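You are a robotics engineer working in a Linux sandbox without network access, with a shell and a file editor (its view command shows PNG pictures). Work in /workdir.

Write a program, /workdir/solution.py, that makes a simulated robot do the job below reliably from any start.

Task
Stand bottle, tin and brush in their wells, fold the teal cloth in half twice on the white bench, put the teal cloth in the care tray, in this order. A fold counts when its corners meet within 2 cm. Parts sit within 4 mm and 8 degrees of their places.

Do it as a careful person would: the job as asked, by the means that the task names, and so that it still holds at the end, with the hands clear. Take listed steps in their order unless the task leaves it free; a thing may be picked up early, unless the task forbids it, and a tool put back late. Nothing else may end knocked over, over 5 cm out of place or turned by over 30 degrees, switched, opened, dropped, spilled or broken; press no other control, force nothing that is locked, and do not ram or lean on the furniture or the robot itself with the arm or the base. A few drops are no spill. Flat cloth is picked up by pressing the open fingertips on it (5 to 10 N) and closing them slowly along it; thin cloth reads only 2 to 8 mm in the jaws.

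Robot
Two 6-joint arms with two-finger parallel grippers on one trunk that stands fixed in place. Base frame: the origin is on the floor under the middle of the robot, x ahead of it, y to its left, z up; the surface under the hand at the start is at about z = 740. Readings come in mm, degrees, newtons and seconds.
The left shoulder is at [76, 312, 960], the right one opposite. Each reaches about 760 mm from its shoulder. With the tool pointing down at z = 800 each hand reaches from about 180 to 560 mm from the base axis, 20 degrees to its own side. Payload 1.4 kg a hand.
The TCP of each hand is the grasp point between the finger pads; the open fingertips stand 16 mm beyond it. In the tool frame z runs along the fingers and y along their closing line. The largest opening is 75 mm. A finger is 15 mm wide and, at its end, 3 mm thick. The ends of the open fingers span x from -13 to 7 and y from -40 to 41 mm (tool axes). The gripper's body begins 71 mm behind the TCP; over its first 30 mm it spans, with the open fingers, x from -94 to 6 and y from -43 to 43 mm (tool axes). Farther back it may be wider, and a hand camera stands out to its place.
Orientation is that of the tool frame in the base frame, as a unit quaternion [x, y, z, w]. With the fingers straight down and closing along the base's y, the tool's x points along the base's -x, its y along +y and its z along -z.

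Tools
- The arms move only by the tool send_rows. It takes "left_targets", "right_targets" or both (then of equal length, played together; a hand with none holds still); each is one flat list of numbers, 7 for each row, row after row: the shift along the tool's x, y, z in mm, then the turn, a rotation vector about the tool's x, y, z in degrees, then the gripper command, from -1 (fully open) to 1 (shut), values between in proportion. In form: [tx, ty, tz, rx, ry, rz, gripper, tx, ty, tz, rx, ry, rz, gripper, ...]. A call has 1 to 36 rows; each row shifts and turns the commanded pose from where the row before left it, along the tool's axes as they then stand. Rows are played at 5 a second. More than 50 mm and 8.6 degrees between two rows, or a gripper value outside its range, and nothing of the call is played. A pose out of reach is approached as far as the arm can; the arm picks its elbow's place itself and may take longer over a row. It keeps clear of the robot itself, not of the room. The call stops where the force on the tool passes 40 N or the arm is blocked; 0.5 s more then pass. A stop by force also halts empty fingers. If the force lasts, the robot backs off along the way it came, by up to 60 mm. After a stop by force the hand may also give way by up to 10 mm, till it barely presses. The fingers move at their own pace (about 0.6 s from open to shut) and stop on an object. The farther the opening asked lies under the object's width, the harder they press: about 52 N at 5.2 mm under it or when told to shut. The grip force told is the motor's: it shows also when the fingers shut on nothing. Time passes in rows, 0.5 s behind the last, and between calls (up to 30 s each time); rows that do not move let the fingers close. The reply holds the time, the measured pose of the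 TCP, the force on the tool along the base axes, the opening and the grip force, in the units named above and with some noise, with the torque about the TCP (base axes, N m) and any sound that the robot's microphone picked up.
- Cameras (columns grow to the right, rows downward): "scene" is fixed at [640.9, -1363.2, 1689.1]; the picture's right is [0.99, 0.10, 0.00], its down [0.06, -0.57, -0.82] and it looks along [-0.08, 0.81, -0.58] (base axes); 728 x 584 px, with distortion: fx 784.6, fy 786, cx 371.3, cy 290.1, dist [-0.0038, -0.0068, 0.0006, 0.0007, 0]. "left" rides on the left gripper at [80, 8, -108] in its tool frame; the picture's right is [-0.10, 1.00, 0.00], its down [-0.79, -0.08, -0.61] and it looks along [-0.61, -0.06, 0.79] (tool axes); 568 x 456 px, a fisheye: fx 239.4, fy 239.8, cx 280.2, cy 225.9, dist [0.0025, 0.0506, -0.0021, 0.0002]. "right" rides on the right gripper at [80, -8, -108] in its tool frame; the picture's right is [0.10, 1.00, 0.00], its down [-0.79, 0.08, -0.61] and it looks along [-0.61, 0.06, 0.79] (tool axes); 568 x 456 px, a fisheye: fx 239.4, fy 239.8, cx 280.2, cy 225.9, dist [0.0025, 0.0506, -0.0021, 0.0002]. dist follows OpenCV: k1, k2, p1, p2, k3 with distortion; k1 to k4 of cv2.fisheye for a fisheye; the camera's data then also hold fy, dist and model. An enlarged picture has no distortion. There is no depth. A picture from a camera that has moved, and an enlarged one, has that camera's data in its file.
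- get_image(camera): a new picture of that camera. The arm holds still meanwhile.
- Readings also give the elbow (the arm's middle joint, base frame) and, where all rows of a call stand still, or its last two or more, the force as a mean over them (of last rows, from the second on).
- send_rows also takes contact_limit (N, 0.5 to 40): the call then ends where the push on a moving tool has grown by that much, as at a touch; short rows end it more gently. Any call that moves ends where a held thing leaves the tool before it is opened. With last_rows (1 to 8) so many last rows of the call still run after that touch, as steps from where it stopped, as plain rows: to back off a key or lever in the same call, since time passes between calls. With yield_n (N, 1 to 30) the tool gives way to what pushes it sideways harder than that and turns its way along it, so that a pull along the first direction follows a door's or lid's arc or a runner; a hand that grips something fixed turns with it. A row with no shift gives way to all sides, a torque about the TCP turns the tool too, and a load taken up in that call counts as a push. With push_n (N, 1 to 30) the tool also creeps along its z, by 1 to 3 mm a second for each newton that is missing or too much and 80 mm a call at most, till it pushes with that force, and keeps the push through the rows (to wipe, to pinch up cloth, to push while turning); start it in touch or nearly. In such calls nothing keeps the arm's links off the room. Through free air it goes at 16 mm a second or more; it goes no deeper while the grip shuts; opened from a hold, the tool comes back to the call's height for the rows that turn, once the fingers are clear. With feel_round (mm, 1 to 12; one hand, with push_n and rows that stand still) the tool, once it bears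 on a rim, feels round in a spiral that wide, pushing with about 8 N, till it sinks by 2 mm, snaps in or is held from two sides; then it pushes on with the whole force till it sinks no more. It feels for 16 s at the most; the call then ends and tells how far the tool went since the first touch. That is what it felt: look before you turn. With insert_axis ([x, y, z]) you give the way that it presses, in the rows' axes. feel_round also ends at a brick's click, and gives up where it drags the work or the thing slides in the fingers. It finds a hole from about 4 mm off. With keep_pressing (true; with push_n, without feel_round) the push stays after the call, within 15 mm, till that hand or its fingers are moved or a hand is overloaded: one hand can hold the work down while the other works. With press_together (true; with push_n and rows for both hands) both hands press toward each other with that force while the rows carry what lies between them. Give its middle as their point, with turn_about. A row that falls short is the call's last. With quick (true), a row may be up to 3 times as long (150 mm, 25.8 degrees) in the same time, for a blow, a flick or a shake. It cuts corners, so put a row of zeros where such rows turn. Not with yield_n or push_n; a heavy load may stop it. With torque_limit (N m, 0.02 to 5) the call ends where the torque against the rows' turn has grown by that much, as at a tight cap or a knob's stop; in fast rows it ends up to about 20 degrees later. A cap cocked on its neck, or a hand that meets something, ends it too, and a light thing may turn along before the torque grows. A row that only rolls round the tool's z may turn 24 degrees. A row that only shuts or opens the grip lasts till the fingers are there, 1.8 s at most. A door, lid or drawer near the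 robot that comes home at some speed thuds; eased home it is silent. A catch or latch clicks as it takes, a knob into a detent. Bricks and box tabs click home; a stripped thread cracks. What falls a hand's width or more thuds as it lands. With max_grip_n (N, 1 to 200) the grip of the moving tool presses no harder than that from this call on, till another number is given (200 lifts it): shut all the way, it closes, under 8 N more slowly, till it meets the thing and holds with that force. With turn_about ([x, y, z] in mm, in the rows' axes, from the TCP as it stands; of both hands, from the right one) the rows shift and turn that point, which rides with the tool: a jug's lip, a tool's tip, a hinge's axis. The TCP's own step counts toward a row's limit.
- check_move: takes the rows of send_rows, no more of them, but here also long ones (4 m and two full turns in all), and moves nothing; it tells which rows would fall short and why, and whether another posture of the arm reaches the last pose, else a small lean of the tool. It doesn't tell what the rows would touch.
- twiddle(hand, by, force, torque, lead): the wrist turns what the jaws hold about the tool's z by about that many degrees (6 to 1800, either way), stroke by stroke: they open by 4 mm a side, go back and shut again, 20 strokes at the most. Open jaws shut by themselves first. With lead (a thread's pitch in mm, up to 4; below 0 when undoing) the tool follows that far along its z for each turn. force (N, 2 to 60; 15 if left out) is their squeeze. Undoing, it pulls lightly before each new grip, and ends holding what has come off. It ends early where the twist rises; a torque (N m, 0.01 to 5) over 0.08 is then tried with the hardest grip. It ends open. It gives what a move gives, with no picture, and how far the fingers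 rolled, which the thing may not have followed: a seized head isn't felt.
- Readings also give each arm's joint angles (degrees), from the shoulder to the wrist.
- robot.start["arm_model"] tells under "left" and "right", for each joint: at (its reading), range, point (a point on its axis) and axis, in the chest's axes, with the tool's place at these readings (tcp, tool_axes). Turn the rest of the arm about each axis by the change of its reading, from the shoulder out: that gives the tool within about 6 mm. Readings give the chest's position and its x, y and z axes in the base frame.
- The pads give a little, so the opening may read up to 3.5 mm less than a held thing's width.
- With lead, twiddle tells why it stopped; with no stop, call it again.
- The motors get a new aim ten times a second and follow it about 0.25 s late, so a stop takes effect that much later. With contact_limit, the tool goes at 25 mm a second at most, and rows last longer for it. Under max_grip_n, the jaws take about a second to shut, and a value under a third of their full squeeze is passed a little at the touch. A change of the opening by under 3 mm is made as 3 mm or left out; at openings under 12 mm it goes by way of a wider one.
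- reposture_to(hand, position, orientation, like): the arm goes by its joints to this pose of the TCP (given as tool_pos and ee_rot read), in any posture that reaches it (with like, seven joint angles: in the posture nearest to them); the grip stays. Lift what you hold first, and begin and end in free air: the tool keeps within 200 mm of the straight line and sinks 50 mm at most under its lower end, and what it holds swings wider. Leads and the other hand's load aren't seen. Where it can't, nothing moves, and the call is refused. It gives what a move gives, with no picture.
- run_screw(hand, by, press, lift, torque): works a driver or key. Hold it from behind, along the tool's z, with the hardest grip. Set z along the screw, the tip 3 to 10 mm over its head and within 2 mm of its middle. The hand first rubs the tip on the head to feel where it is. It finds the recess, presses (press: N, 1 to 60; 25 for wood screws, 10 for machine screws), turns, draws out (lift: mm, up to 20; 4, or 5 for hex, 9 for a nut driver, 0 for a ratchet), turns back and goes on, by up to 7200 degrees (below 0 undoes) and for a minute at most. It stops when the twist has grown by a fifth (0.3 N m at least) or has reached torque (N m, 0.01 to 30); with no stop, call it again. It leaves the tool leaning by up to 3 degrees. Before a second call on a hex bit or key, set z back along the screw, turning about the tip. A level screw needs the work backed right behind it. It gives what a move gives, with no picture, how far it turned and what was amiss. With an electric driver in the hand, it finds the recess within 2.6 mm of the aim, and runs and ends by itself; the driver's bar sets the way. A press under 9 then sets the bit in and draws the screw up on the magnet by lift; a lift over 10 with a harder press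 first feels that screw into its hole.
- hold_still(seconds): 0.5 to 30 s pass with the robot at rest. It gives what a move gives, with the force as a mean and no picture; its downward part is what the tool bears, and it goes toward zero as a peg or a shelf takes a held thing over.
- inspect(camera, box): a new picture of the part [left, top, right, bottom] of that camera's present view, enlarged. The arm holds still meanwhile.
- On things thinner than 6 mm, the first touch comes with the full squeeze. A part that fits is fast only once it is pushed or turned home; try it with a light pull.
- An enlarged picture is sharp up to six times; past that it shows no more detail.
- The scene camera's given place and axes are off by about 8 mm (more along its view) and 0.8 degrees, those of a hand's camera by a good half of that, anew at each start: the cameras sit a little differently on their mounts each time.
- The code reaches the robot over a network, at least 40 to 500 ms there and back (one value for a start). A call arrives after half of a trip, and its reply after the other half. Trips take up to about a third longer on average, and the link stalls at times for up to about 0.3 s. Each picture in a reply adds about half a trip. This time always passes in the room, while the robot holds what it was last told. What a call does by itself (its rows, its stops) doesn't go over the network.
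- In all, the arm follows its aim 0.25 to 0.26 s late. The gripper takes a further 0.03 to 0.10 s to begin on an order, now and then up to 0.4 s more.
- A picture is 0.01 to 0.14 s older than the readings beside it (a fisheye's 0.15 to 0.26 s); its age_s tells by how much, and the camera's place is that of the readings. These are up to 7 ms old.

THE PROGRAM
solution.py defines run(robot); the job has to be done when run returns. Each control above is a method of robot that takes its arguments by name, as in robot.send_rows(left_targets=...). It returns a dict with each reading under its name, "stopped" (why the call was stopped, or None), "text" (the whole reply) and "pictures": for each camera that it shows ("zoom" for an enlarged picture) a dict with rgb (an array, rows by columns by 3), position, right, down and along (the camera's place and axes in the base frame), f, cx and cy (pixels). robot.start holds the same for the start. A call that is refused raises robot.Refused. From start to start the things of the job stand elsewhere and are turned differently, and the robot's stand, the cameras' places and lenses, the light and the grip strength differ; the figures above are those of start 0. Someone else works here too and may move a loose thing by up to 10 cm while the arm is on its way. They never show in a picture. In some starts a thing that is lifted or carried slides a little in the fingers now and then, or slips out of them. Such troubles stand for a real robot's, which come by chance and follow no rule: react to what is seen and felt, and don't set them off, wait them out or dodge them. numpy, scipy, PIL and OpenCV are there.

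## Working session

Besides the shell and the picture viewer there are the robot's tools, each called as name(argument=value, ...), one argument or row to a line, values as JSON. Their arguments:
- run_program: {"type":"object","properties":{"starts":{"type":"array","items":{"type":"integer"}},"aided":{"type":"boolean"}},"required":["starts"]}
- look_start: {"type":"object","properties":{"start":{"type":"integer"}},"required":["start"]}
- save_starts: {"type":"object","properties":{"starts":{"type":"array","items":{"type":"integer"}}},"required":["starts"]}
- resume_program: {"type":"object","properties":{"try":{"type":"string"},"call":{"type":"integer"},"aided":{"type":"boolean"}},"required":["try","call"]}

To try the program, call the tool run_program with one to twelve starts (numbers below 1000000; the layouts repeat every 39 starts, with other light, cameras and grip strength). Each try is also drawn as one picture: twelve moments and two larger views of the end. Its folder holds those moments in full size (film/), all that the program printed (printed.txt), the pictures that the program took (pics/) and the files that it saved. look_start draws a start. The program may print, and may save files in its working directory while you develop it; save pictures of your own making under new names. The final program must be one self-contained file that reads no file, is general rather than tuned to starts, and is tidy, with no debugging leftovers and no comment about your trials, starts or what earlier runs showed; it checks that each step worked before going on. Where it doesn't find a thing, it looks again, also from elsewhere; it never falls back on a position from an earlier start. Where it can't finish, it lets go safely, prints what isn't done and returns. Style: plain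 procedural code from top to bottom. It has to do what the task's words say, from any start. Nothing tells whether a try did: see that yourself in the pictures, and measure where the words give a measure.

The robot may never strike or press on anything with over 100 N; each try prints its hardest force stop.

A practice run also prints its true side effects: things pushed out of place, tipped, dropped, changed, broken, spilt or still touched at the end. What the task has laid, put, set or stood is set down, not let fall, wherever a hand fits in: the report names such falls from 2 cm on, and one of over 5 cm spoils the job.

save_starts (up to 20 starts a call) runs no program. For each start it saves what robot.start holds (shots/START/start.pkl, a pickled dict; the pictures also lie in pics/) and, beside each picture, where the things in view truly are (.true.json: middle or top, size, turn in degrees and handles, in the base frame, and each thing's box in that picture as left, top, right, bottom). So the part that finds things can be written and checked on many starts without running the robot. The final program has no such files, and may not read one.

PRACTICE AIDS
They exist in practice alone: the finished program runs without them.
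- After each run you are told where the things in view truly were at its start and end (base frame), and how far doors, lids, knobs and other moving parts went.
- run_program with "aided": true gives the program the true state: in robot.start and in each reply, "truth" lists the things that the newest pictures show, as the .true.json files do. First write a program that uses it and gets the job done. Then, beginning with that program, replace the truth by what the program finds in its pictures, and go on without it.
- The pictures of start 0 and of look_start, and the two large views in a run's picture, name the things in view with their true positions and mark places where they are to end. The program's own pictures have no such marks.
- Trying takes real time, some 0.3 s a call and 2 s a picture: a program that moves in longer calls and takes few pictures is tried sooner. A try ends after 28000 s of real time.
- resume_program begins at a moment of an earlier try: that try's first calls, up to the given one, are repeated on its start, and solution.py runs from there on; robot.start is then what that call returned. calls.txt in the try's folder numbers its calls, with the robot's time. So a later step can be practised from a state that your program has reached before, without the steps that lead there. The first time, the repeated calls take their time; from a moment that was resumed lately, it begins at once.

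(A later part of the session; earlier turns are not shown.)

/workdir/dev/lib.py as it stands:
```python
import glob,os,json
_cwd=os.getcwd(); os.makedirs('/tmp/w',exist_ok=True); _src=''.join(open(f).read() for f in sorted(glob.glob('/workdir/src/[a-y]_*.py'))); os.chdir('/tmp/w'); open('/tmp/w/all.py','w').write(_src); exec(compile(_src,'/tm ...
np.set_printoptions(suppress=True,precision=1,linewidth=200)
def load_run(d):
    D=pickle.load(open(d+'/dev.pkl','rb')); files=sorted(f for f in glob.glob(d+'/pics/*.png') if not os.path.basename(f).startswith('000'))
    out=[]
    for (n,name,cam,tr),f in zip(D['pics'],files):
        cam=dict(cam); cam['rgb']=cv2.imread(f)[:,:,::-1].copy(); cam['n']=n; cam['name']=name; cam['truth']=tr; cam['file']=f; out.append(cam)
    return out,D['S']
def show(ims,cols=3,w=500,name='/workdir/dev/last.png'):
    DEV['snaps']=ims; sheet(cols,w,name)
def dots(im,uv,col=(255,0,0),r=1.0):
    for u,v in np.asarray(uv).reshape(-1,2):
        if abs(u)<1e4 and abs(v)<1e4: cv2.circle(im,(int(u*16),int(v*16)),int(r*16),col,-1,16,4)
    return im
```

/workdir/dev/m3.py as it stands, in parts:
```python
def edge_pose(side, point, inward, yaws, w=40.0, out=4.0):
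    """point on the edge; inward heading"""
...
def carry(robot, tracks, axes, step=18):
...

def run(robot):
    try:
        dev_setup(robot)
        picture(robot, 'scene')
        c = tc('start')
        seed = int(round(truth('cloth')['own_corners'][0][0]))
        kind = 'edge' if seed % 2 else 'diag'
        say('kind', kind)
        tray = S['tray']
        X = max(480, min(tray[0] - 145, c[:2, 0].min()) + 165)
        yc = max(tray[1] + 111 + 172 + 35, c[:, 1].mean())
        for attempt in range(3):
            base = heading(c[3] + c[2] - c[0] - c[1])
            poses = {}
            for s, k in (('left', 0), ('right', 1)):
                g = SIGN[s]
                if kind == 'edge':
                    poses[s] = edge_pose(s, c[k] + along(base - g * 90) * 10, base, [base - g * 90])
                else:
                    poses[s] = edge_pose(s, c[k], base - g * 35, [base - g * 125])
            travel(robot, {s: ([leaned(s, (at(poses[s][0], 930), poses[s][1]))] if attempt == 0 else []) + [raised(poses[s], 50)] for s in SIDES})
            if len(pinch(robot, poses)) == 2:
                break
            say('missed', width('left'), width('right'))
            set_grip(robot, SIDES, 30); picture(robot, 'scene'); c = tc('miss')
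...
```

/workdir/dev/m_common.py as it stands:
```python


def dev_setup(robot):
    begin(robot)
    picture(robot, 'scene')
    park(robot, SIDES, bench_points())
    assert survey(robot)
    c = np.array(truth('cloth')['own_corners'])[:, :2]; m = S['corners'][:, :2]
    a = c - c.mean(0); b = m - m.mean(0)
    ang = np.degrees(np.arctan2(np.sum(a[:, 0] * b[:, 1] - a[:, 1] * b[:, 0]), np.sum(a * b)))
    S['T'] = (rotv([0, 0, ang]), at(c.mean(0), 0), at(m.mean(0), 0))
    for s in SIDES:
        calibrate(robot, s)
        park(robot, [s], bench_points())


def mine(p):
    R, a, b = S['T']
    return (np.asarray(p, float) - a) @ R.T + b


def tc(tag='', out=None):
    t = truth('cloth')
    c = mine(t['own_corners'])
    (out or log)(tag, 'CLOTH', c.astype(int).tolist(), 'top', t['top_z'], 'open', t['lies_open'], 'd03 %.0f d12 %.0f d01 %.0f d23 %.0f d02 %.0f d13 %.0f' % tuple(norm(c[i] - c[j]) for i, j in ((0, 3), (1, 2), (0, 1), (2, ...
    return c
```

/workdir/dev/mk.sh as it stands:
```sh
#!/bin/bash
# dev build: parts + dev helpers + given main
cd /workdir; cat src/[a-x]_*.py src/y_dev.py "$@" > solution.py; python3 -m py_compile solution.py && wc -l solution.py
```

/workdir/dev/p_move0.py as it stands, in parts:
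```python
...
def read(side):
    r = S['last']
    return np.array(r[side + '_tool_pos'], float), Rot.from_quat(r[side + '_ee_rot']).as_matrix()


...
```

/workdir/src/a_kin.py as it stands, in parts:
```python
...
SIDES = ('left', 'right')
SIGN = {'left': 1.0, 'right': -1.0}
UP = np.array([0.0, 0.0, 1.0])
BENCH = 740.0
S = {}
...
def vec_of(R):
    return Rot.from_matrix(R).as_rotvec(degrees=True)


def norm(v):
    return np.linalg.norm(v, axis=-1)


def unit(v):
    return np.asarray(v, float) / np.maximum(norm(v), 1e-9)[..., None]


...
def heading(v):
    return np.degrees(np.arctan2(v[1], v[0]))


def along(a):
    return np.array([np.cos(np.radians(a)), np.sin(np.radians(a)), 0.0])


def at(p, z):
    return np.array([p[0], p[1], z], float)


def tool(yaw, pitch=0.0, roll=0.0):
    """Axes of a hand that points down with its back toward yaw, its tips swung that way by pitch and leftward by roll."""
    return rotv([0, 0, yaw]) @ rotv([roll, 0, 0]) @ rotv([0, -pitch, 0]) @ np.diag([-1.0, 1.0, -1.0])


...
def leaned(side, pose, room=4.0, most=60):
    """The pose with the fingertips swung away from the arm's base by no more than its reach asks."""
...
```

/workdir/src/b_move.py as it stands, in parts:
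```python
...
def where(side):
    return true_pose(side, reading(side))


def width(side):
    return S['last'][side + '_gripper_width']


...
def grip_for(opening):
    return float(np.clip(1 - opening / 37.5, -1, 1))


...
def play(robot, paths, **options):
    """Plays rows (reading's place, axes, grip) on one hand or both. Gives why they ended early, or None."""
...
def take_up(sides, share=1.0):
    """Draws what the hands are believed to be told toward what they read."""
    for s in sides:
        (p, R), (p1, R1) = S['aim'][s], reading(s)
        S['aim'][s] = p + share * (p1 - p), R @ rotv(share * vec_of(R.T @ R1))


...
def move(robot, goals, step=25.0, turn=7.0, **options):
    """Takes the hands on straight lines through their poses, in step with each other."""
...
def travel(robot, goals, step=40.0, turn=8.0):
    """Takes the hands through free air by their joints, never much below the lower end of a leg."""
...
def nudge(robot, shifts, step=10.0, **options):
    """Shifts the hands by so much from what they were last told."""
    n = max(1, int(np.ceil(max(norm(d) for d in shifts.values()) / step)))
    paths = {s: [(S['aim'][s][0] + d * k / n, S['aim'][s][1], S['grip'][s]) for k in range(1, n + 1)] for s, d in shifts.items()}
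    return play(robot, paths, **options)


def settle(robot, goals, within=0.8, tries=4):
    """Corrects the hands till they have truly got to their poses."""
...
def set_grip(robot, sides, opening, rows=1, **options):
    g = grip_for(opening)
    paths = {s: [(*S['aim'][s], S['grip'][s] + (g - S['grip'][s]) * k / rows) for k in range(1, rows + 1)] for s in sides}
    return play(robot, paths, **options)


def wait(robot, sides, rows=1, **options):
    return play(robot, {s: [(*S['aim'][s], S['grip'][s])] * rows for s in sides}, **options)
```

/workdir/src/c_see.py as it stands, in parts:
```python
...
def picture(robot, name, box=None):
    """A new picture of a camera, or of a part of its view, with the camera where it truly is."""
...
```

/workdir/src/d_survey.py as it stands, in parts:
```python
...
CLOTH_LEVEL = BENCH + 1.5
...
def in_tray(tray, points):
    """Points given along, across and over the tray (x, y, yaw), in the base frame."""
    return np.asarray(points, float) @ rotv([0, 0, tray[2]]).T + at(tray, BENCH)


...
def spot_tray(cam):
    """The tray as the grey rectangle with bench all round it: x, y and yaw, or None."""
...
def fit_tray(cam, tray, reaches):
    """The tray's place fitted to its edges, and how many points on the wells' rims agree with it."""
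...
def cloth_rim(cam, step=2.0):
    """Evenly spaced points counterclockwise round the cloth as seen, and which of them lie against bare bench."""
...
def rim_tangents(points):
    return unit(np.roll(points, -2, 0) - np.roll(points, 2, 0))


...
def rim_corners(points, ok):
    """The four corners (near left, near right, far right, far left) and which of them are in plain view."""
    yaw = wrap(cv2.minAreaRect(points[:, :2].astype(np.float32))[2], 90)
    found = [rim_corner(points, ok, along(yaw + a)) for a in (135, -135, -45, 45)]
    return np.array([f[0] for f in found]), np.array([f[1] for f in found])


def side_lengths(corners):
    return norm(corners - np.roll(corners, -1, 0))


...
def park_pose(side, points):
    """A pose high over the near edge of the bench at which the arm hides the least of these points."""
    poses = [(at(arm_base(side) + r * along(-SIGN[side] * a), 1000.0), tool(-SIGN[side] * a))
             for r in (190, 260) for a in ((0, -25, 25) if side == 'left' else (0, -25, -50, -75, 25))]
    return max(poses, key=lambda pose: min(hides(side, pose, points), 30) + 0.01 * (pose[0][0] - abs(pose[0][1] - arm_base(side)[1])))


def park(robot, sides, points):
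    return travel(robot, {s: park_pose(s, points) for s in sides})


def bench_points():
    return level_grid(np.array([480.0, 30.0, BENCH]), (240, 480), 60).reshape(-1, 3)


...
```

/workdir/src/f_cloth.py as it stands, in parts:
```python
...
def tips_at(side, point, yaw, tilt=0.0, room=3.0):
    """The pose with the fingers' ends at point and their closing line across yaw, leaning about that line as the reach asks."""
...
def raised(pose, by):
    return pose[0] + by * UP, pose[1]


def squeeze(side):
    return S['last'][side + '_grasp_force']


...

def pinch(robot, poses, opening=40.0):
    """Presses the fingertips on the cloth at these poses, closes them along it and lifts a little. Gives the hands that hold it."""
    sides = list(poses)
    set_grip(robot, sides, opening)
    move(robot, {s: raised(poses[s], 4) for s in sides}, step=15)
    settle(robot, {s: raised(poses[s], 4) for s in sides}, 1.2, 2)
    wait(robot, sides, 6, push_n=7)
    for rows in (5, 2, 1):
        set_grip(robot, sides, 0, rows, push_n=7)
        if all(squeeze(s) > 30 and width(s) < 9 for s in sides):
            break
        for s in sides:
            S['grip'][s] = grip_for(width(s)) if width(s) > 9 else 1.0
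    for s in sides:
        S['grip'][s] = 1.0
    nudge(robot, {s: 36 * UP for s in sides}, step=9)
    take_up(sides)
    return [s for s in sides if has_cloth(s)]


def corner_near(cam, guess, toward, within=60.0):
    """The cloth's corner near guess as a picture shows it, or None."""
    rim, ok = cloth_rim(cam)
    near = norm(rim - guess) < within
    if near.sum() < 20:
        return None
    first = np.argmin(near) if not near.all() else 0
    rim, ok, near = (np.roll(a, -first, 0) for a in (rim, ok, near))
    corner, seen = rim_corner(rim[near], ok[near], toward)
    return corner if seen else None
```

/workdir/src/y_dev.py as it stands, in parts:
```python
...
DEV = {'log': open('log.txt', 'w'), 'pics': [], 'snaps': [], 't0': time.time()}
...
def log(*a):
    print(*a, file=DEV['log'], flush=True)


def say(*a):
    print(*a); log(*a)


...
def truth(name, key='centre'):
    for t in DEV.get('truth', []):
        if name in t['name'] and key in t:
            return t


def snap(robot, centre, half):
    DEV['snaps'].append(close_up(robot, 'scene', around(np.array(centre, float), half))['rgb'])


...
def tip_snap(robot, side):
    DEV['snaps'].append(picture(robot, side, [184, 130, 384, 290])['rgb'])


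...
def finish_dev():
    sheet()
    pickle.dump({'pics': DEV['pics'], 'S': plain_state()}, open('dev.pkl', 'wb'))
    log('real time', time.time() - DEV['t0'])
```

View /workdir/dev/last.png

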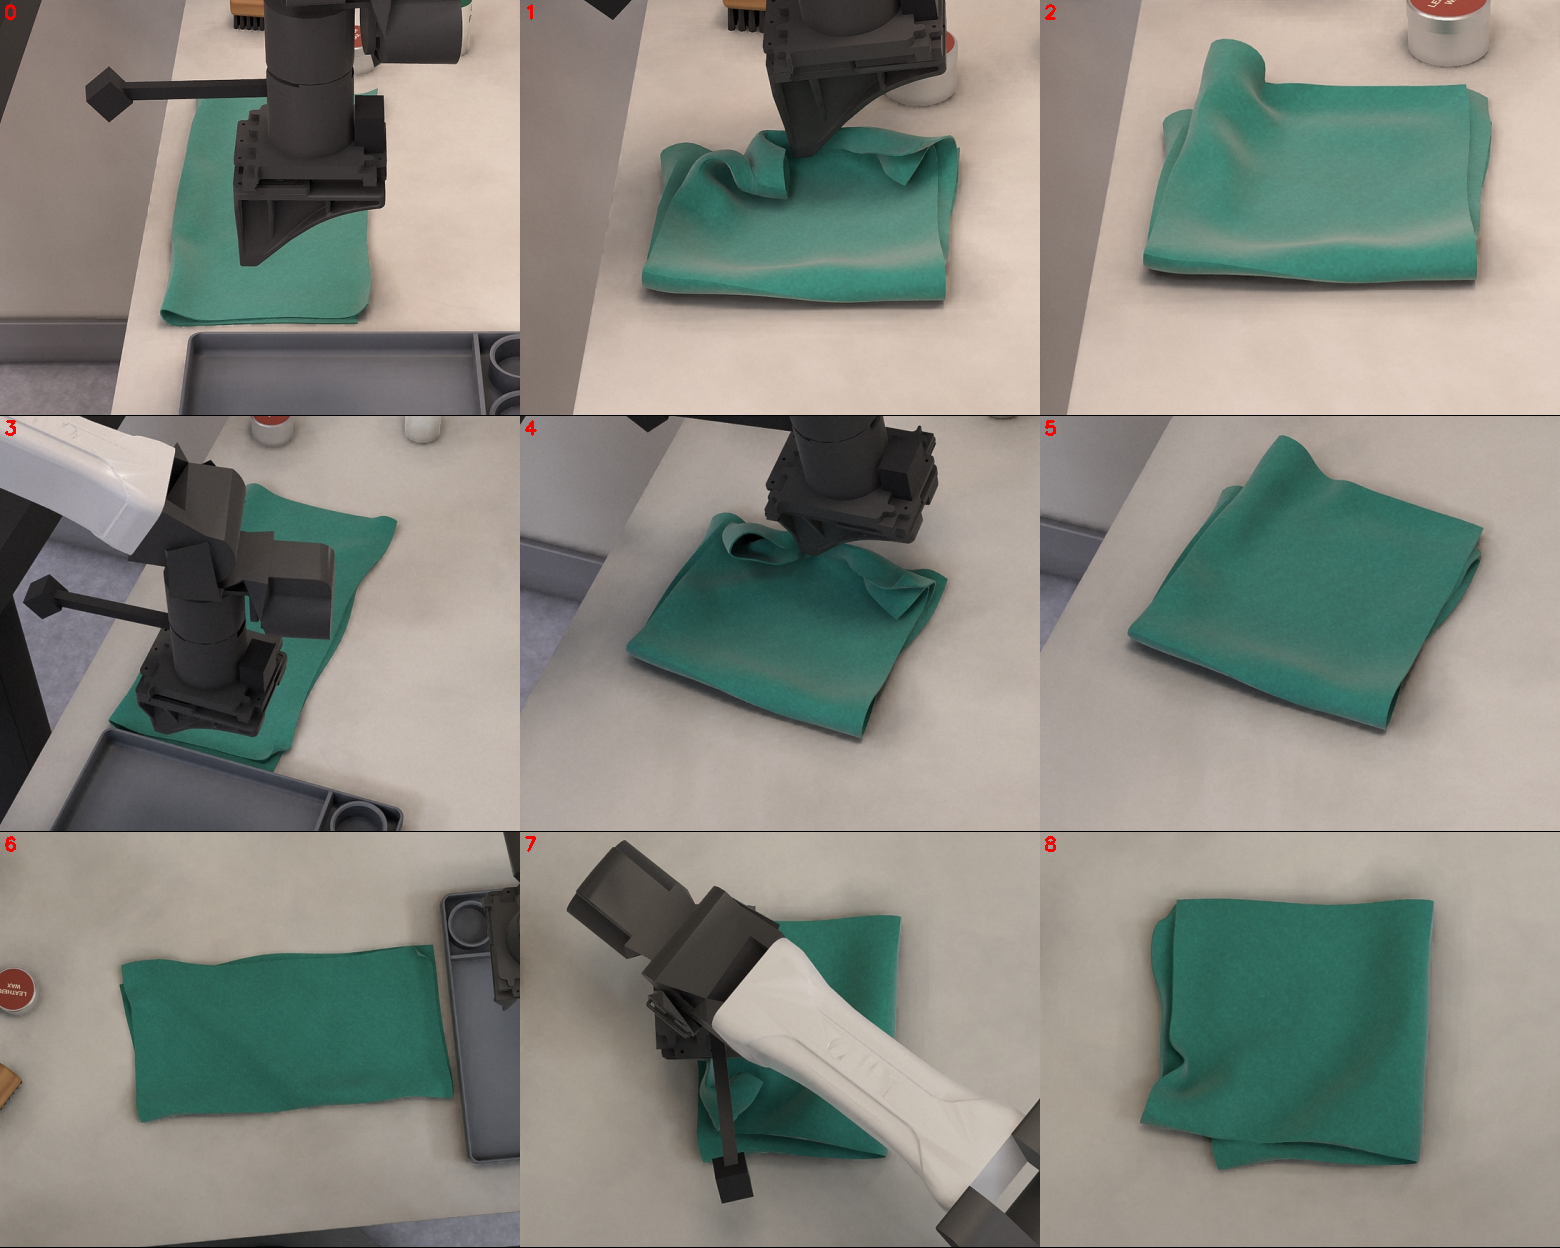

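```bash
cd /workdir; grep -h "^width" runs/011_*/log.txt; grep -E "held|fell|stopped|short" runs/011_*/log.txt | cut -c1-200 | grep -v CLOTH | head; cat >> dev/m_common.py <<'EOF'


def start_no():
    import os, re
    m = re.search(r'start(\d+)', os.getcwd())
    return int(m.group(1)) if m else -1
EOF
python3 - <<'EOF'
s=open('/workdir/dev/m3.py').read()
head=s[:s.index('def run(robot)')]
open('/workdir/dev/m3h.py','w').write(head+'''
def fold1(robot, w=40):
    picture(robot, 'scene')
    c = tc('start')
    tray = S['tray']
    X = max(470, min(tray[0] - 145, c[:2, 0].min()) + 175)
    yc = max(tray[1] + 111 + 172 + 50, c[:, 1].mean())
    for attempt in range(3):
        base = heading(c[3] + c[2] - c[0] - c[1])
        poses = {s: edge_pose(s, c[k] + along(base - SIGN[s] * 90) * 10, base, [base - SIGN[s] * 90], w=w) for s, k in (('left', 0), ('right', 1))}
        travel(robot, {s: ([leaned(s, (at(poses[s][0], 930), poses[s][1]))] if attempt == 0 else []) + [raised(poses[s], 50)] for s in SIDES})
        if len(pinch(robot, poses, w)) == 2:
            break
        say('missed', width('left'), width('right'))
        move(robot, {s: raised(poses[s], 4) for s in SIDES}, step=12)
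        set_grip(robot, SIDES, 30); move(robot, {s: raised(poses[s], 50) for s in SIDES}, step=12); picture(robot, 'scene'); c = tc('miss')
    tips = {s: where(s)[0] + 16 * where(s)[1][:, 2] for s in SIDES}
    half = norm(tips['left'] - tips['right']) / 2 - 1
    Rs = {s: where(s)[1] for s in SIDES}
    up = {s: tool(-SIGN[s] * 90) for s in SIDES}
    x0 = (tips['left'][0] + tips['right'][0]) / 2
    carry(robot, {s: [np.array([(x0 + X - 250) / 2, yc + SIGN[s] * half, BENCH + 80]), np.array([X - 250, yc + SIGN[s] * half, BENCH + 120])] for s in SIDES}, {s: (Rs[s], up[s]) for s in SIDES})
    picture(robot, 'scene')
    c = tc('dragged'); log('X', X, 'yc', yc)
    u = np.cross(unit(c[3] - c[2]), UP); u[2] = 0; base = heading(u)
    mid = (c[2] + c[3]) / 2
    end = {s: tool(base - SIGN[s] * 90) for s in SIDES}
    b = w - 9
    tracks = {s: [at(mid + u * (a - b) + along(base + 90) * SIGN[s] * half, BENCH + h) for a, h in ((-160, 140), (-85, 106), (-29, 52), (-4, 16), (0, 7))] for s in SIDES}
    carry(robot, tracks, {s: (up[s], end[s]) for s in SIDES})
    at_release = {s: where(s)[0] + 16 * where(s)[1][:, 2] for s in SIDES}
    set_grip(robot, SIDES, 24)
    nudge(robot, {s: u * 32 + 1 * UP for s in SIDES}, step=6)
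    nudge(robot, {s: 60 * UP for s in SIDES}, step=12)
    travel(robot, {'left': park_pose('left', bench_points())})
    travel(robot, {'right': leaned('right', (np.array([X - 150, yc - 330, 900]), tool(0)))})
    snap(robot, [X - 86, yc, 740], 180)
    c = tc('fold1', say); log('rel', c[0] - at_release['left'], c[1] - at_release['right'])
    return c


def rim_point(robot, p):
    rim, ok = cloth_rim(picture(robot, 'scene'))
    return rim[np.argmin(norm(rim - p))]


def fold2(robot, c, across=86, w=46):
    s = 'right'; tray = S['tray']
    for attempt in range(3):
        v = unit(at(c[3] - c[2], 0)); base = heading(v)
        p = at(c[2] + along(base + 90) * across, CLOTH_LEVEL)
        p = p + v * min(0, (c[1] - c[2]) @ v)
        pose = edge_pose(s, p, base, [base - 90], w=w)
        travel(robot, {s: raised(pose, 50)})
        if pinch(robot, {s: pose}, w): break
        say('missed 2'); set_grip(robot, [s], 30); picture(robot, 'scene'); c = tc('miss')
    log('width', width(s))
    Y = max(tray[1] + 111 + 215, min(140, c[3][1]))
    tip = where(s)[0]
    R = tool(base - 90)
    carry(robot, {s: [np.array([tip[0], (tip[1] + Y - 250) / 2, BENCH + 80]), np.array([tip[0], Y - 250, BENCH + 120])]}, {s: (where(s)[1], R)})
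    picture(robot, 'scene')
    c = tc('dragged2')
    mid = (c[0] + c[3]) / 2 + along(base + 90) * across
    b = w - 8
    carry(robot, {s: [at(mid + v * (a - b), BENCH + h) for a, h in ((-160, 140), (-85, 106), (-29, 52), (-4, 19), (0, 11))]}, {s: (R, R)})
    snap(robot, mid - v * 86, 130)
    tc('down2'); rel = where(s)[0] + 16 * where(s)[1][:, 2]
    set_grip(robot, [s], 24)
    nudge(robot, {s: v * 36 + 1 * UP}, step=6)
    nudge(robot, {s: 70 * UP - 25 * v}, step=12)
    park(robot, [s], bench_points())
    snap(robot, mid - v * 86, 120)
    c = tc('fold2', say); log('rel2', c[1] - rel, c[2] - rel)
    return c, v


def fold2_middle(robot, c, w=60):
    s = 'right'
    v = unit(at(c[3] - c[2], 0)); base = heading(v)
    p = at(c.mean(0) + along(base + 90) * 86, CLOTH_LEVEL + 1.5)
    pose = tips_at(s, p, base - 90)
    travel(robot, {s: raised(pose, 50)})
    say('middle', pinch(robot, {s: pose}, w), width(s))
    R = pose[1]
    carry(robot, {s: [at(p, BENCH + 165)]}, {s: (R, R)})
    snap(robot, at(p, 800), 130)
    carry(robot, {s: [at(p - v * a, BENCH + h) for a, h in ((50, 140), (120, 70), (160, 20), (165, 11))]}, {s: (R, R)})
    set_grip(robot, [s], 24)
    nudge(robot, {s: 70 * UP}, step=12)
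    park(robot, [s], bench_points())
    snap(robot, p - v * 86, 120)
    return tc('fold2', say), v


def stow(robot, c, v, mode, w=40):
    s = 'right'; base = heading(v)
    goal = in_tray(S['tray'], [-34, 0, 4])
    for attempt in range(3):
        p = rim_point(robot, at(c.mean(0) + along(base + 90) * 86 - v * 175, CLOTH_LEVEL))
        pose = edge_pose(s, p, base, [base - 90], w=w, out=6)
        travel(robot, {s: raised(pose, 60)})
        if pinch(robot, {s: pose}, w): break
        say('missed 3'); set_grip(robot, [s], 30); park(robot, [s], bench_points()); picture(robot, 'scene'); c = tc('miss')
    log('width', width(s))
    R = tool(0); tip = where(s)[0]
    y = np.array([0, 1.0, 0])
    if mode == 'drag':
        carry(robot, {s: [at(tip, BENCH + 60), np.array([goal[0], tip[1] - 30, BENCH + 75]), goal + 40 * y + 70 * UP]}, {s: (where(s)[1], R)}, step=14)
        snap(robot, goal + 100 * y, 150)
        carry(robot, {s: [goal - 70 * y + 55 * UP, goal - 70 * y + 14 * UP]}, {s: (R, R)}, step=12)
    else:
        carry(robot, {s: [at(tip + 30 * v, BENCH + 110), at(tip + 30 * v, BENCH + 205), goal + 75 * y + 200 * UP]}, {s: (where(s)[1], R)}, step=16)
        snap(robot, goal + 60 * y + 80 * UP, 150)
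        carry(robot, {s: [goal + 60 * y + 160 * UP, goal + 0 * y + 115 * UP, goal - 55 * y + 55 * UP, goal - 66 * y + 14 * UP]}, {s: (R, R)}, step=12)
    snap(robot, goal, 130)
    tc('in')
    set_grip(robot, [s], 24)
    nudge(robot, {s: 70 * UP}, step=12)
    park(robot, [s], bench_points())
    snap(robot, goal, 130)
    c = tc('tray', say); say('goal', goal, 'mid', mine(truth('cloth')['centre']))
''')
open('/workdir/dev/m4.py','w').write('''

def run(robot):
    try:
        dev_setup(robot)
        n = start_no(); k = n // 39 % 6
        say('variant', k)
        c = fold1(robot, (40, 32)[k % 2])
        if k == 0: c, v = fold2(robot, c, 86, 46)
        if k == 1: c, v = fold2(robot, c, 86, 34)
        if k == 2: c, v = fold2(robot, c, 115, 40)
        if k == 3: c, v = fold2(robot, c, 115, 34)
        if k >= 4: c, v = fold2_middle(robot, c, (60, 74)[k - 4])
        stow(robot, c, v, ('drag', 'lift', 'lift', 'drag', 'drag', 'lift')[k])
    finally:
        finish_dev()
''')
EOF
dev/mk.sh dev/m_common.py dev/m3h.py dev/m4.py
```

```text
width 4.4
width 4.2
width 4.7
width 3.4
runs/011_start0/log.txt:     TEXT ["right hand out of reach, approached as far as the arm can: row 4 (row 4: the arm can't take that pose from this posture; short by 4.0 mm and 0.0 degrees)"]
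runs/011_start10/log.txt:     TEXT ["right hand out of reach, approached as far as the arm can: row 3 (row 3: the arm can't take that pose from this posture; short by 5.0 mm and 0.0 degrees)"]
runs/011_start21/log.txt:     TEXT ["right hand out of reach, approached as far as the arm can: row 3 (row 3: the arm can't take that pose from this posture; short by 6.0 mm and 0.0 degrees)"]
runs/011_start23/log.txt:     TEXT ["right hand out of reach, approached as far as the arm can: row 4 (row 4: the arm can't take that pose from this posture; short by 7.0 mm and 0.0 degrees)"]
1127 solution.py
```

run_program(
  starts=[0,39,78,117,156,195],
  aided=true,
)

```text
start 0: the program ran to its end; ended at 151 s after 90 calls; force stops 0; side effects: none; picture: runs/012_start0/film.png
truly, at the start (base frame, mm): polish bottle middle [370.0, 341.0, 797.0], turned 27.0 degrees; wax tin middle [521.0, 271.0, 756.0], turned -97.0 degrees; upholstery brush middle [617.0, 298.0, 758.0], turned 25.0 degrees; teal cloth middle [520.0, -2.0, 741.0], its own corners [[345.0, 176.0, 741.0], [345.0, -167.0, 741.0], [687.0, -173.0, 741.0], [686.0, 170.0, 741.0]], 100% lying open; white bench top [645.0, -15.0, 740.0], turned -90.0 degrees; care tray top [461.0, -325.0, 744.0], turned -90.0 degrees; care tray middle [495.0, -325.0, 752.0], turned -90.0 degrees
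truly, at the end (base frame, mm): polish bottle middle [370.0, 341.0, 797.0], turned 27.0 degrees; wax tin middle [521.0, 271.0, 756.0], turned -97.0 degrees; upholstery brush middle [617.0, 298.0, 758.0], turned 25.0 degrees; teal cloth middle [456.0, -331.0, 749.0], its own corners [[550.0, -256.0, 745.0], [548.0, -259.0, 747.0], [557.0, -294.0, 747.0], [532.0, -255.0, 745.0]], 27% lying open; white bench top [645.0, -15.0, 740.0], turned -90.0 degrees; care tray top [461.0, -325.0, 744.0], turned -90.0 degrees; care tray middle [495.0, -325.0, 752.0], turned -90.0 degrees
variant 0
fold1 CLOTH [[524, 159, 752], [519, -176, 754], [519, -181, 741], [510, 162, 741]] top 760.0 open 0.52 d03 18 d12 14 d01 336 d23 344 d02 341 d13 339
fold2 CLOTH [[530, 147, 742], [527, 144, 744], [524, 136, 751], [513, 150, 741]] top 774.0 open 0.27 d03 17 d12 11 d01 5 d23 20 d02 15 d13 16
tray CLOTH [[547, -269, 745], [545, -272, 747], [554, -307, 747], [529, -268, 745]] top 776.0 open 0.27 d03 18 d12 36 d01 4 d23 46 d02 39 d13 17
goal [ 458.9 -335.7  744. ] mid [ 453.3 -344.1  749. ]

start 39: the program ran to its end; ended at 233 s after 127 calls; force stops 0; side effects: none; picture: runs/012_start39/film.png
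truly, at the start (base frame, mm): polish bottle middle [370.0, 341.0, 797.0], turned 27.0 degrees; wax tin middle [521.0, 271.0, 756.0], turned -97.0 degrees; upholstery brush middle [617.0, 298.0, 758.0], turned 25.0 degrees; teal cloth middle [520.0, -2.0, 741.0], its own corners [[345.0, 176.0, 741.0], [345.0, -167.0, 741.0], [687.0, -173.0, 741.0], [686.0, 170.0, 741.0]], 100% lying open; white bench top [645.0, -15.0, 740.0], turned -90.0 degrees; care tray top [461.0, -325.0, 744.0], turned -90.0 degrees; care tray middle [495.0, -325.0, 752.0], turned -90.0 degrees
truly, at the end (base frame, mm): polish bottle middle [370.0, 341.0, 797.0], turned 27.0 degrees; wax tin middle [521.0, 271.0, 756.0], turned -97.0 degrees; upholstery brush middle [617.0, 298.0, 758.0], turned 25.0 degrees; teal cloth middle [441.0, -293.0, 760.0], its own corners [[391.0, -150.0, 741.0], [433.0, -172.0, 767.0], [515.0, -278.0, 745.0], [449.0, -229.0, 767.0]], 30% lying open; white bench top [645.0, -15.0, 740.0], turned -90.0 degrees; care tray top [461.0, -325.0, 744.0], turned -90.0 degrees; care tray middle [495.0, -325.0, 752.0], turned -90.0 degrees
variant 1
missed 0.0 0.0
missed 1.6 0.0
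fold1 CLOTH [[525, 159, 743], [501, -153, 763], [529, -178, 741], [518, 165, 741]] top 763.0 open 0.52 d03 9 d12 43 d01 315 d23 344 d02 338 d13 320
missed 2
fold2 CLOTH [[520, 150, 742], [458, 77, 758], [566, -41, 741], [513, 154, 741]] top 776.0 open 0.32 d03 8 d12 162 d01 96 d23 203 d02 197 d13 95
tray CLOTH [[376, -156, 741], [418, -178, 767], [501, -283, 745], [434, -235, 767]] top 789.0 open 0.3 d03 101 d12 136 d01 54 d23 85 d02 178 d13 59
goal [ 448.  -329.8  744. ] mid [ 427.3 -299.4  760. ]

start 78: the program ran to its end; ended at 176 s after 105 calls; force stops 0; side effects: none; picture: runs/012_start78/film.png
truly, at the start (base frame, mm): polish bottle middle [370.0, 341.0, 797.0], turned 27.0 degrees; wax tin middle [521.0, 271.0, 756.0], turned -97.0 degrees; upholstery brush middle [617.0, 298.0, 758.0], turned 25.0 degrees; teal cloth middle [520.0, -2.0, 741.0], its own corners [[345.0, 176.0, 741.0], [345.0, -167.0, 741.0], [687.0, -173.0, 741.0], [686.0, 170.0, 741.0]], 100% lying open; white bench top [645.0, -15.0, 740.0], turned -90.0 degrees; care tray top [461.0, -325.0, 744.0], turned -90.0 degrees; care tray middle [495.0, -325.0, 752.0], turned -90.0 degrees
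truly, at the end (base frame, mm): polish bottle middle [370.0, 341.0, 797.0], turned 27.0 degrees; wax tin middle [521.0, 271.0, 756.0], turned -97.0 degrees; upholstery brush middle [617.0, 298.0, 758.0], turned 25.0 degrees; teal cloth middle [482.0, -326.0, 759.0], its own corners [[513.0, -283.0, 745.0], [529.0, -261.0, 745.0], [558.0, -254.0, 751.0], [502.0, -282.0, 745.0]], 22% lying open; white bench top [645.0, -15.0, 740.0], turned -90.0 degrees; care tray top [461.0, -325.0, 744.0], turned -90.0 degrees; care tray middle [495.0, -325.0, 752.0], turned -90.0 degrees
variant 2
missed 2.4 0.0
fold1 CLOTH [[544, 159, 753], [524, -174, 759], [534, -177, 741], [531, 166, 741]] top 760.0 open 0.53 d03 19 d12 21 d01 335 d23 344 d02 337 d13 342
fold2 CLOTH [[541, 144, 751], [471, 92, 774], [488, 39, 761], [527, 150, 741]] top 778.0 open 0.26 d03 18 d12 57 d01 90 d23 119 d02 118 d13 87
tray CLOTH [[521, -292, 745], [537, -270, 745], [566, -263, 751], [510, -291, 745]] top 787.0 open 0.22 d03 11 d12 30 d01 27 d23 63 d02 54 d13 34
goal [ 470.3 -333.2  744. ] mid [ 490.7 -335.1  759. ]

start 117: the program crashed; ended at 5 s after 5 calls; force stops 0; side effects: none; picture: runs/012_start117/film.png
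truly, at the start (base frame, mm): polish bottle middle [370.0, 341.0, 797.0], turned 27.0 degrees; wax tin middle [521.0, 272.0, 756.0], turned -97.0 degrees; upholstery brush middle [617.0, 298.0, 758.0], turned 25.0 degrees; teal cloth middle [520.0, -2.0, 741.0], its own corners [[344.0, 177.0, 741.0], [345.0, -167.0, 741.0], [687.0, -173.0, 741.0], [686.0, 170.0, 741.0]], 100% lying open; white bench top [645.0, -15.0, 740.0], turned -90.0 degrees; care tray top [461.0, -325.0, 744.0], turned -90.0 degrees; care tray middle [495.0, -325.0, 752.0], turned -90.0 degrees
truly, at the end (base frame, mm): polish bottle middle [370.0, 341.0, 797.0], turned 27.0 degrees; wax tin middle [521.0, 272.0, 756.0], turned -97.0 degrees; upholstery brush middle [617.0, 298.0, 758.0], turned 25.0 degrees; teal cloth middle [520.0, -2.0, 741.0], its own corners [[344.0, 177.0, 741.0], [345.0, -167.0, 741.0], [687.0, -173.0, 741.0], [686.0, 170.0, 741.0]], 100% lying open; white bench top [645.0, -15.0, 740.0], turned -90.0 degrees; care tray top [461.0, -325.0, 744.0], turned -90.0 degrees; care tray middle [495.0, -325.0, 752.0], turned -90.0 degrees
Traceback (most recent call last):
  File "solution.py", line 1116, in run
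    dev_setup(robot)
    ~~~~~~~~~^^^^^^^
  File "solution.py", line 938, in dev_setup
    assert survey(robot)
           ~~~~~~^^^^^^^
AssertionError

start 156: the program ran to its end; ended at 176 s after 100 calls; force stops 0; side effects: none; picture: runs/012_start156/film.png
truly, at the start (base frame, mm): polish bottle middle [370.0, 341.0, 797.0], turned 27.0 degrees; wax tin middle [521.0, 272.0, 756.0], turned -97.0 degrees; upholstery brush middle [617.0, 298.0, 758.0], turned 25.0 degrees; teal cloth middle [520.0, -2.0, 741.0], its own corners [[344.0, 177.0, 741.0], [345.0, -167.0, 741.0], [687.0, -173.0, 741.0], [686.0, 170.0, 741.0]], 100% lying open; white bench top [645.0, -15.0, 740.0], turned -90.0 degrees; care tray top [461.0, -325.0, 744.0], turned -90.0 degrees; care tray middle [495.0, -325.0, 752.0], turned -90.0 degrees
truly, at the end (base frame, mm): polish bottle middle [370.0, 341.0, 797.0], turned 27.0 degrees; wax tin middle [521.0, 272.0, 756.0], turned -97.0 degrees; upholstery brush middle [617.0, 298.0, 758.0], turned 25.0 degrees; teal cloth middle [507.0, -347.0, 758.0], its own corners [[568.0, -250.0, 762.0], [568.0, -269.0, 752.0], [539.0, -247.0, 745.0], [495.0, -228.0, 745.0]], 26% lying open; white bench top [645.0, -15.0, 740.0], turned -90.0 degrees; care tray top [461.0, -325.0, 744.0], turned -90.0 degrees; care tray middle [495.0, -325.0, 752.0], turned -90.0 degrees
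variant 4
fold1 CLOTH [[518, 163, 751], [513, -174, 755], [516, -178, 741], [506, 164, 741]] top 760.0 open 0.53 d03 16 d12 15 d01 337 d23 344 d02 342 d13 339
middle ['right'] 2.0
fold2 CLOTH [[488, 0, 741], [473, -54, 741], [461, -35, 741], [409, 17, 741]] top 790.0 open 0.28 d03 81 d12 22 d01 57 d23 74 d02 45 d13 96
missed 3
tray CLOTH [[566, -260, 762], [566, -279, 752], [537, -257, 745], [493, -239, 745]] top 797.0 open 0.26 d03 78 d12 37 d01 21 d23 48 d02 34 d13 84
goal [ 460.2 -335.   744. ] mid [ 506.5 -358.1  758. ]

start 195: the program ran to its end; ended at 192 s after 99 calls; force stops 0; side effects: none; picture: runs/012_start195/film.png
truly, at the start (base frame, mm): polish bottle middle [370.0, 341.0, 797.0], turned 27.0 degrees; wax tin middle [521.0, 271.0, 756.0], turned -97.0 degrees; upholstery brush middle [617.0, 298.0, 758.0], turned 25.0 degrees; teal cloth middle [520.0, -2.0, 741.0], its own corners [[345.0, 176.0, 741.0], [345.0, -167.0, 741.0], [687.0, -173.0, 741.0], [686.0, 170.0, 741.0]], 100% lying open; white bench top [645.0, -15.0, 740.0], turned -90.0 degrees; care tray top [461.0, -325.0, 744.0], turned -90.0 degrees; care tray middle [495.0, -325.0, 752.0], turned -90.0 degrees
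truly, at the end (base frame, mm): polish bottle middle [370.0, 341.0, 797.0], turned 27.0 degrees; wax tin middle [521.0, 271.0, 756.0], turned -97.0 degrees; upholstery brush middle [617.0, 298.0, 758.0], turned 25.0 degrees; teal cloth middle [456.0, -342.0, 753.0], its own corners [[560.0, -283.0, 747.0], [503.0, -275.0, 750.0], [520.0, -288.0, 745.0], [543.0, -269.0, 758.0]], 27% lying open; white bench top [645.0, -15.0, 740.0], turned -90.0 degrees; care tray top [461.0, -325.0, 744.0], turned -90.0 degrees; care tray middle [495.0, -325.0, 752.0], turned -90.0 degrees
variant 5
missed 0.0 0.0
fold1 CLOTH [[533, 184, 742], [534, -147, 743], [535, -156, 741], [528, 186, 741]] top 760.0 open 0.52 d03 5 d12 9 d01 332 d23 343 d02 341 d13 334
middle ['right'] 2.8
fold2 CLOTH [[546, -24, 745], [527, -34, 741], [528, -24, 741], [540, -24, 744]] top 775.0 open 0.26 d03 6 d12 10 d01 22 d23 12 d02 18 d13 17
tray CLOTH [[554, -282, 747], [497, -274, 750], [514, -287, 745], [537, -268, 758]] top 778.0 open 0.27 d03 25 d12 22 d01 58 d23 33 d02 40 d13 41
goal [ 455.6 -324.   744. ] mid [ 450.4 -341.9  753. ]
```

```bash
cd /workdir; python3 - <<'EOF'
exec(open('/workdir/dev/lib.py').read())
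ims=[]
for s in (0,39,78,156,195):
    cams,_=load_run(f'runs/012_start{s}')
    z=[c for c in cams if 'model' not in c and 'side' not in c]
    ims+=[c['rgb'] for c in z[-6:]]
show(ims,6,300)
EOF
grep -E "^width|^rel|real" runs/012_*/log.txt | cut -c10-120
```

```text
start0/log.txt:rel [37.1  6.8  0.1] [35.1 -6.4  2.7]
start0/log.txt:width 4.4
start0/log.txt:rel2 [ 94.1  46.9 -10.8] [91.1 38.9 -3.8]
start0/log.txt:width 1.7
start0/log.txt:real time 471.99346828460693
start117/log.txt:real time 14.62048864364624
start156/log.txt:rel [37.1  7.4  0. ] [33.6 -6.1  5. ]
start156/log.txt:width 2.8
start156/log.txt:real time 555.4628736972809
start195/log.txt:rel [ 26.7  15.  -12.4] [24.2 -6.3 -7.1]
start195/log.txt:width 3.2
start195/log.txt:real time 539.5484499931335
start39/log.txt:rel [23.5 11.9 -9.9] [-2.4  5.9 10.4]
start39/log.txt:width 1.6
start39/log.txt:rel2 [ 19.1 -38.    6.7] [ 127.2 -157.   -10.3]
start39/log.txt:width 2.0
start39/log.txt:real time 650.0787918567657
start78/log.txt:rel [40.6  7.6 -1.7] [ 24.2 -12.9   7.1]
start78/log.txt:width 3.6
start78/log.txt:rel2 [ 45.9 -21.2  18.7] [ 62.8 -74.2   5.7]
start78/log.txt:width 2.8
start78/log.txt:real time 559.5051412582397
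```

View /workdir/dev/last.png

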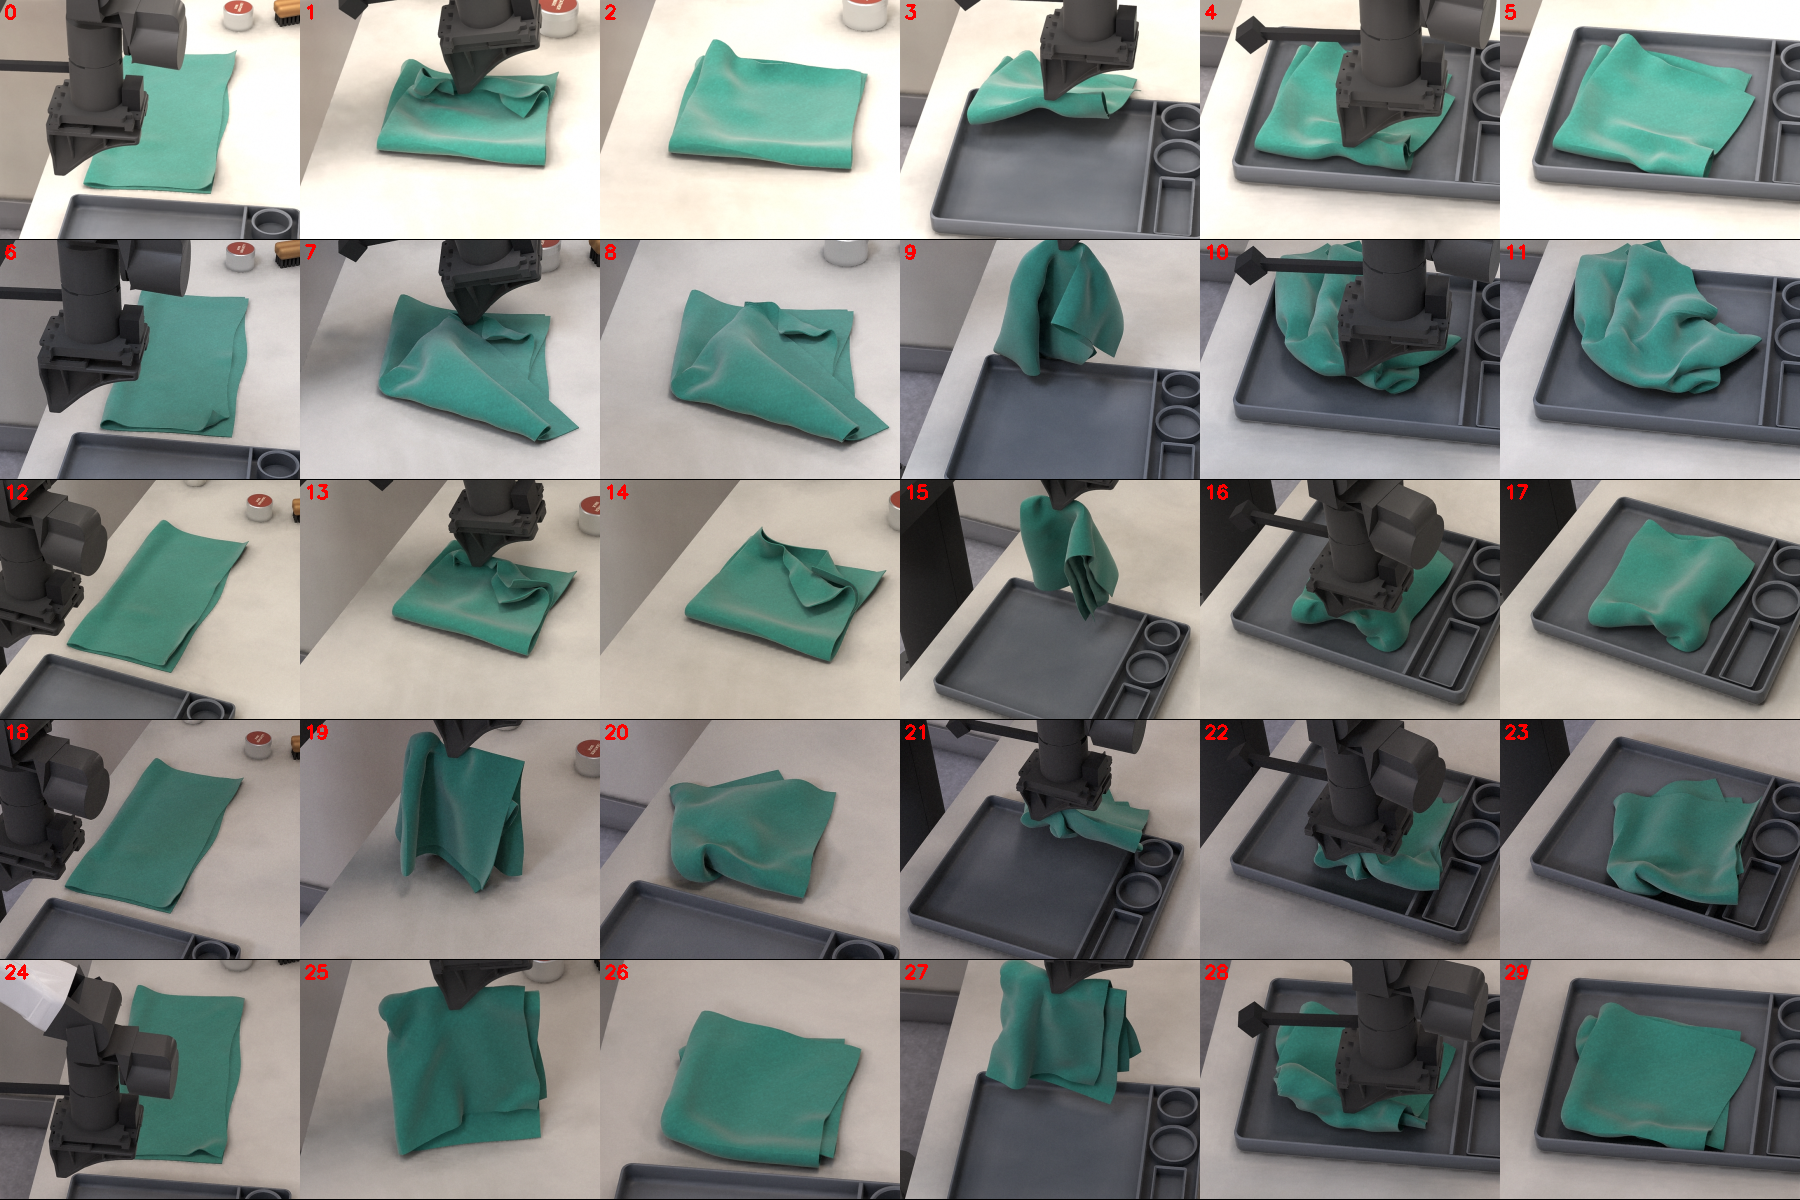

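```bash
cd /workdir; python3 - <<'EOF'
s=open('src/f_cloth.py').read()
old=s[s.index('def pinch('):s.index('def corner_near')]
new='''def pinch(robot, poses, inward, opening=44.0, push=9.0, follow=1.0):
    """Presses the fingertips on the cloth's edge and closes them along it, the inner one staying where it pins the layers."""
    sides = list(poses)
    set_grip(robot, sides, opening)
    move(robot, {s: raised(poses[s], 4) for s in sides}, step=15)
    settle(robot, {s: raised(poses[s], 4) for s in sides}, 0.7, 3)
    wait(robot, sides, 7, push_n=push)
    log('pressed', [(np.round(where(s)[0] - poses[s][0], 1), np.round(vec_of(poses[s][1].T @ where(s)[1]), 1)) for s in sides])  #DEV
    gaps = [*np.linspace(opening, 12, int((opening - 12) / 3.3) + 1)[1:], 0.0]
    play(robot, {s: [(S['aim'][s][0] + inward[s] * (follow * (opening - max(gap, 3)) / 2 + 0.15 * k), S['aim'][s][1], grip_for(gap))
                     for k, gap in enumerate(gaps, 1)] for s in sides}, push_n=push)
    for _ in range(3):
        if all(squeeze(s) > 30 and width(s) < 12 for s in sides):
            break
        set_grip(robot, sides, 0, 1, push_n=push)


def edge_near(cam, guess, inward, half=14.0):
    """The point of the cloth's outline across from guess, or None."""
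    rim, ok = cloth_rim(cam)
    d = rim[ok] - guess
    across, deep = d @ np.cross(UP, inward), d @ inward
    near = (np.abs(across) < half) & (np.abs(deep) < 45) & (np.cross(UP, rim_tangents(rim)[ok]) @ inward > 0.8)
    return at(guess + inward * np.median(deep[near]), CLOTH_LEVEL) if near.sum() >= 4 else None


'''
s=s.replace(old,new)
open('src/f_cloth.py','w').write(s)
EOF
python3 - <<'EOF'
exec(open('/workdir/dev/lib.py').read())
cams,_=load_run('/workdir/runs/012_start117')
cam,cc,tc_=cams[1:4]
tray=spot_tray(cam); corners,seen=rim_corners(*cloth_rim(cc)); print(tray,corners,seen,side_lengths(corners),[fit_tray(tc_,tray+[0,0,t],(24,12,8,5,3)) for t in (0,180)])
show([c['rgb'] for c in cams[1:4]],3,500)
EOF
cat > dev/m5.py <<'EOF'


def run(robot):
    try:
        dev_setup(robot)
        rng = np.random.default_rng(start_no())
        res = []
        for trial, (kind, off) in enumerate([('near', 10), ('side', 70), ('near', 75), ('side', 10), ('side', 125), ('near', 45)]):
            picture(robot, 'scene'); c = tc()
            base = heading(c[3] + c[2] - c[0] - c[1])
            w = float(rng.choice([40, 50])); push = float(rng.choice([7, 14])); follow = float(rng.choice([0, 1]))
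            par, poses, inward, pts, yaws, tilts = {}, {}, {}, {}, {}, {}
            for s, k in (('left', 0), ('right', 1)):
                g = SIGN[s]
                a = base if kind == 'near' else base - g * 90
                inward[s] = along(a)
                pts[s] = at(c[k], CLOTH_LEVEL) + along(base - g * 90 if kind == 'near' else base) * off
                yaws[s] = base - g * 90 if kind == 'near' else base
                tilt = float(rng.choice([0, 1.5, 3])); tilts[s] = tilt * np.sign(along(yaws[s] + 90) @ inward[s])
                poses[s] = tips_at(s, pts[s] + inward[s] * (w / 2 - 4), yaws[s], tilts[s])
                par[s] = dict(kind=kind, off=off, tilt=tilt, w=w, push=push, follow=follow)
            if any(p is None for p in poses.values()):
                log('no pose', par); continue
            travel(robot, {s: ([leaned(s, (at(poses[s][0], 930), poses[s][1]))] if trial == 0 else []) + [raised(poses[s], 45)] for s in SIDES})
            for s in SIDES:
                p = edge_near(picture(robot, s), pts[s] + (along(base - SIGN[s] * 90 if kind == 'near' else base) * 6 if off == 10 else 0), inward[s], 10)
                par[s]['seen'] = None if p is None else round((p - pts[s]) @ inward[s], 1)
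                if p is not None:
                    poses[s] = tips_at(s, pts[s] + inward[s] * (w / 2 - 4 + (p - pts[s]) @ inward[s]), yaws[s], tilts[s]) or poses[s]
            pinch(robot, poses, inward, w, push, follow)
            for s in SIDES:
                par[s].update(width=width(s), grip=squeeze(s), drift=round((where(s)[0] - poses[s][0]) @ inward[s], 1), pitch=round(np.degrees(np.arccos(-poses[s][1][2, 2]))))
                tip_snap(robot, s)
            c1 = tc('held')
            nudge(robot, {s: 18 * UP for s in SIDES}); take_up(SIDES)
            set_grip(robot, SIDES, 30)
            nudge(robot, {s: 45 * UP for s in SIDES}, step=15)
            for s in SIDES:
                par[s]['far'] = round((c1[3] + c1[2] - c[3] - c[2]) @ along(base) / 2, 1)
                log('RES', trial, s, par[s]); res.append(par[s])
        pickle.dump(res, open('res.pkl', 'wb'))
    finally:
        finish_dev()
EOF
dev/mk.sh dev/m_common.py dev/m5.py
```

```text
[ 476. -292.    0.] [[ 315.5  230.8  741.5]
 [ 320.8 -129.9  741.5]
 [ 672.  -135.2  741.5]
 [ 669.3  224.3  741.5]] [ True  True  True  True] [360.7 351.2 359.5 353.8] [(array([ 473.4, -288.7,    0.2]), 34), (array([ 473.1, -288.7,  180.3]), 6)]
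1012 solution.py
```

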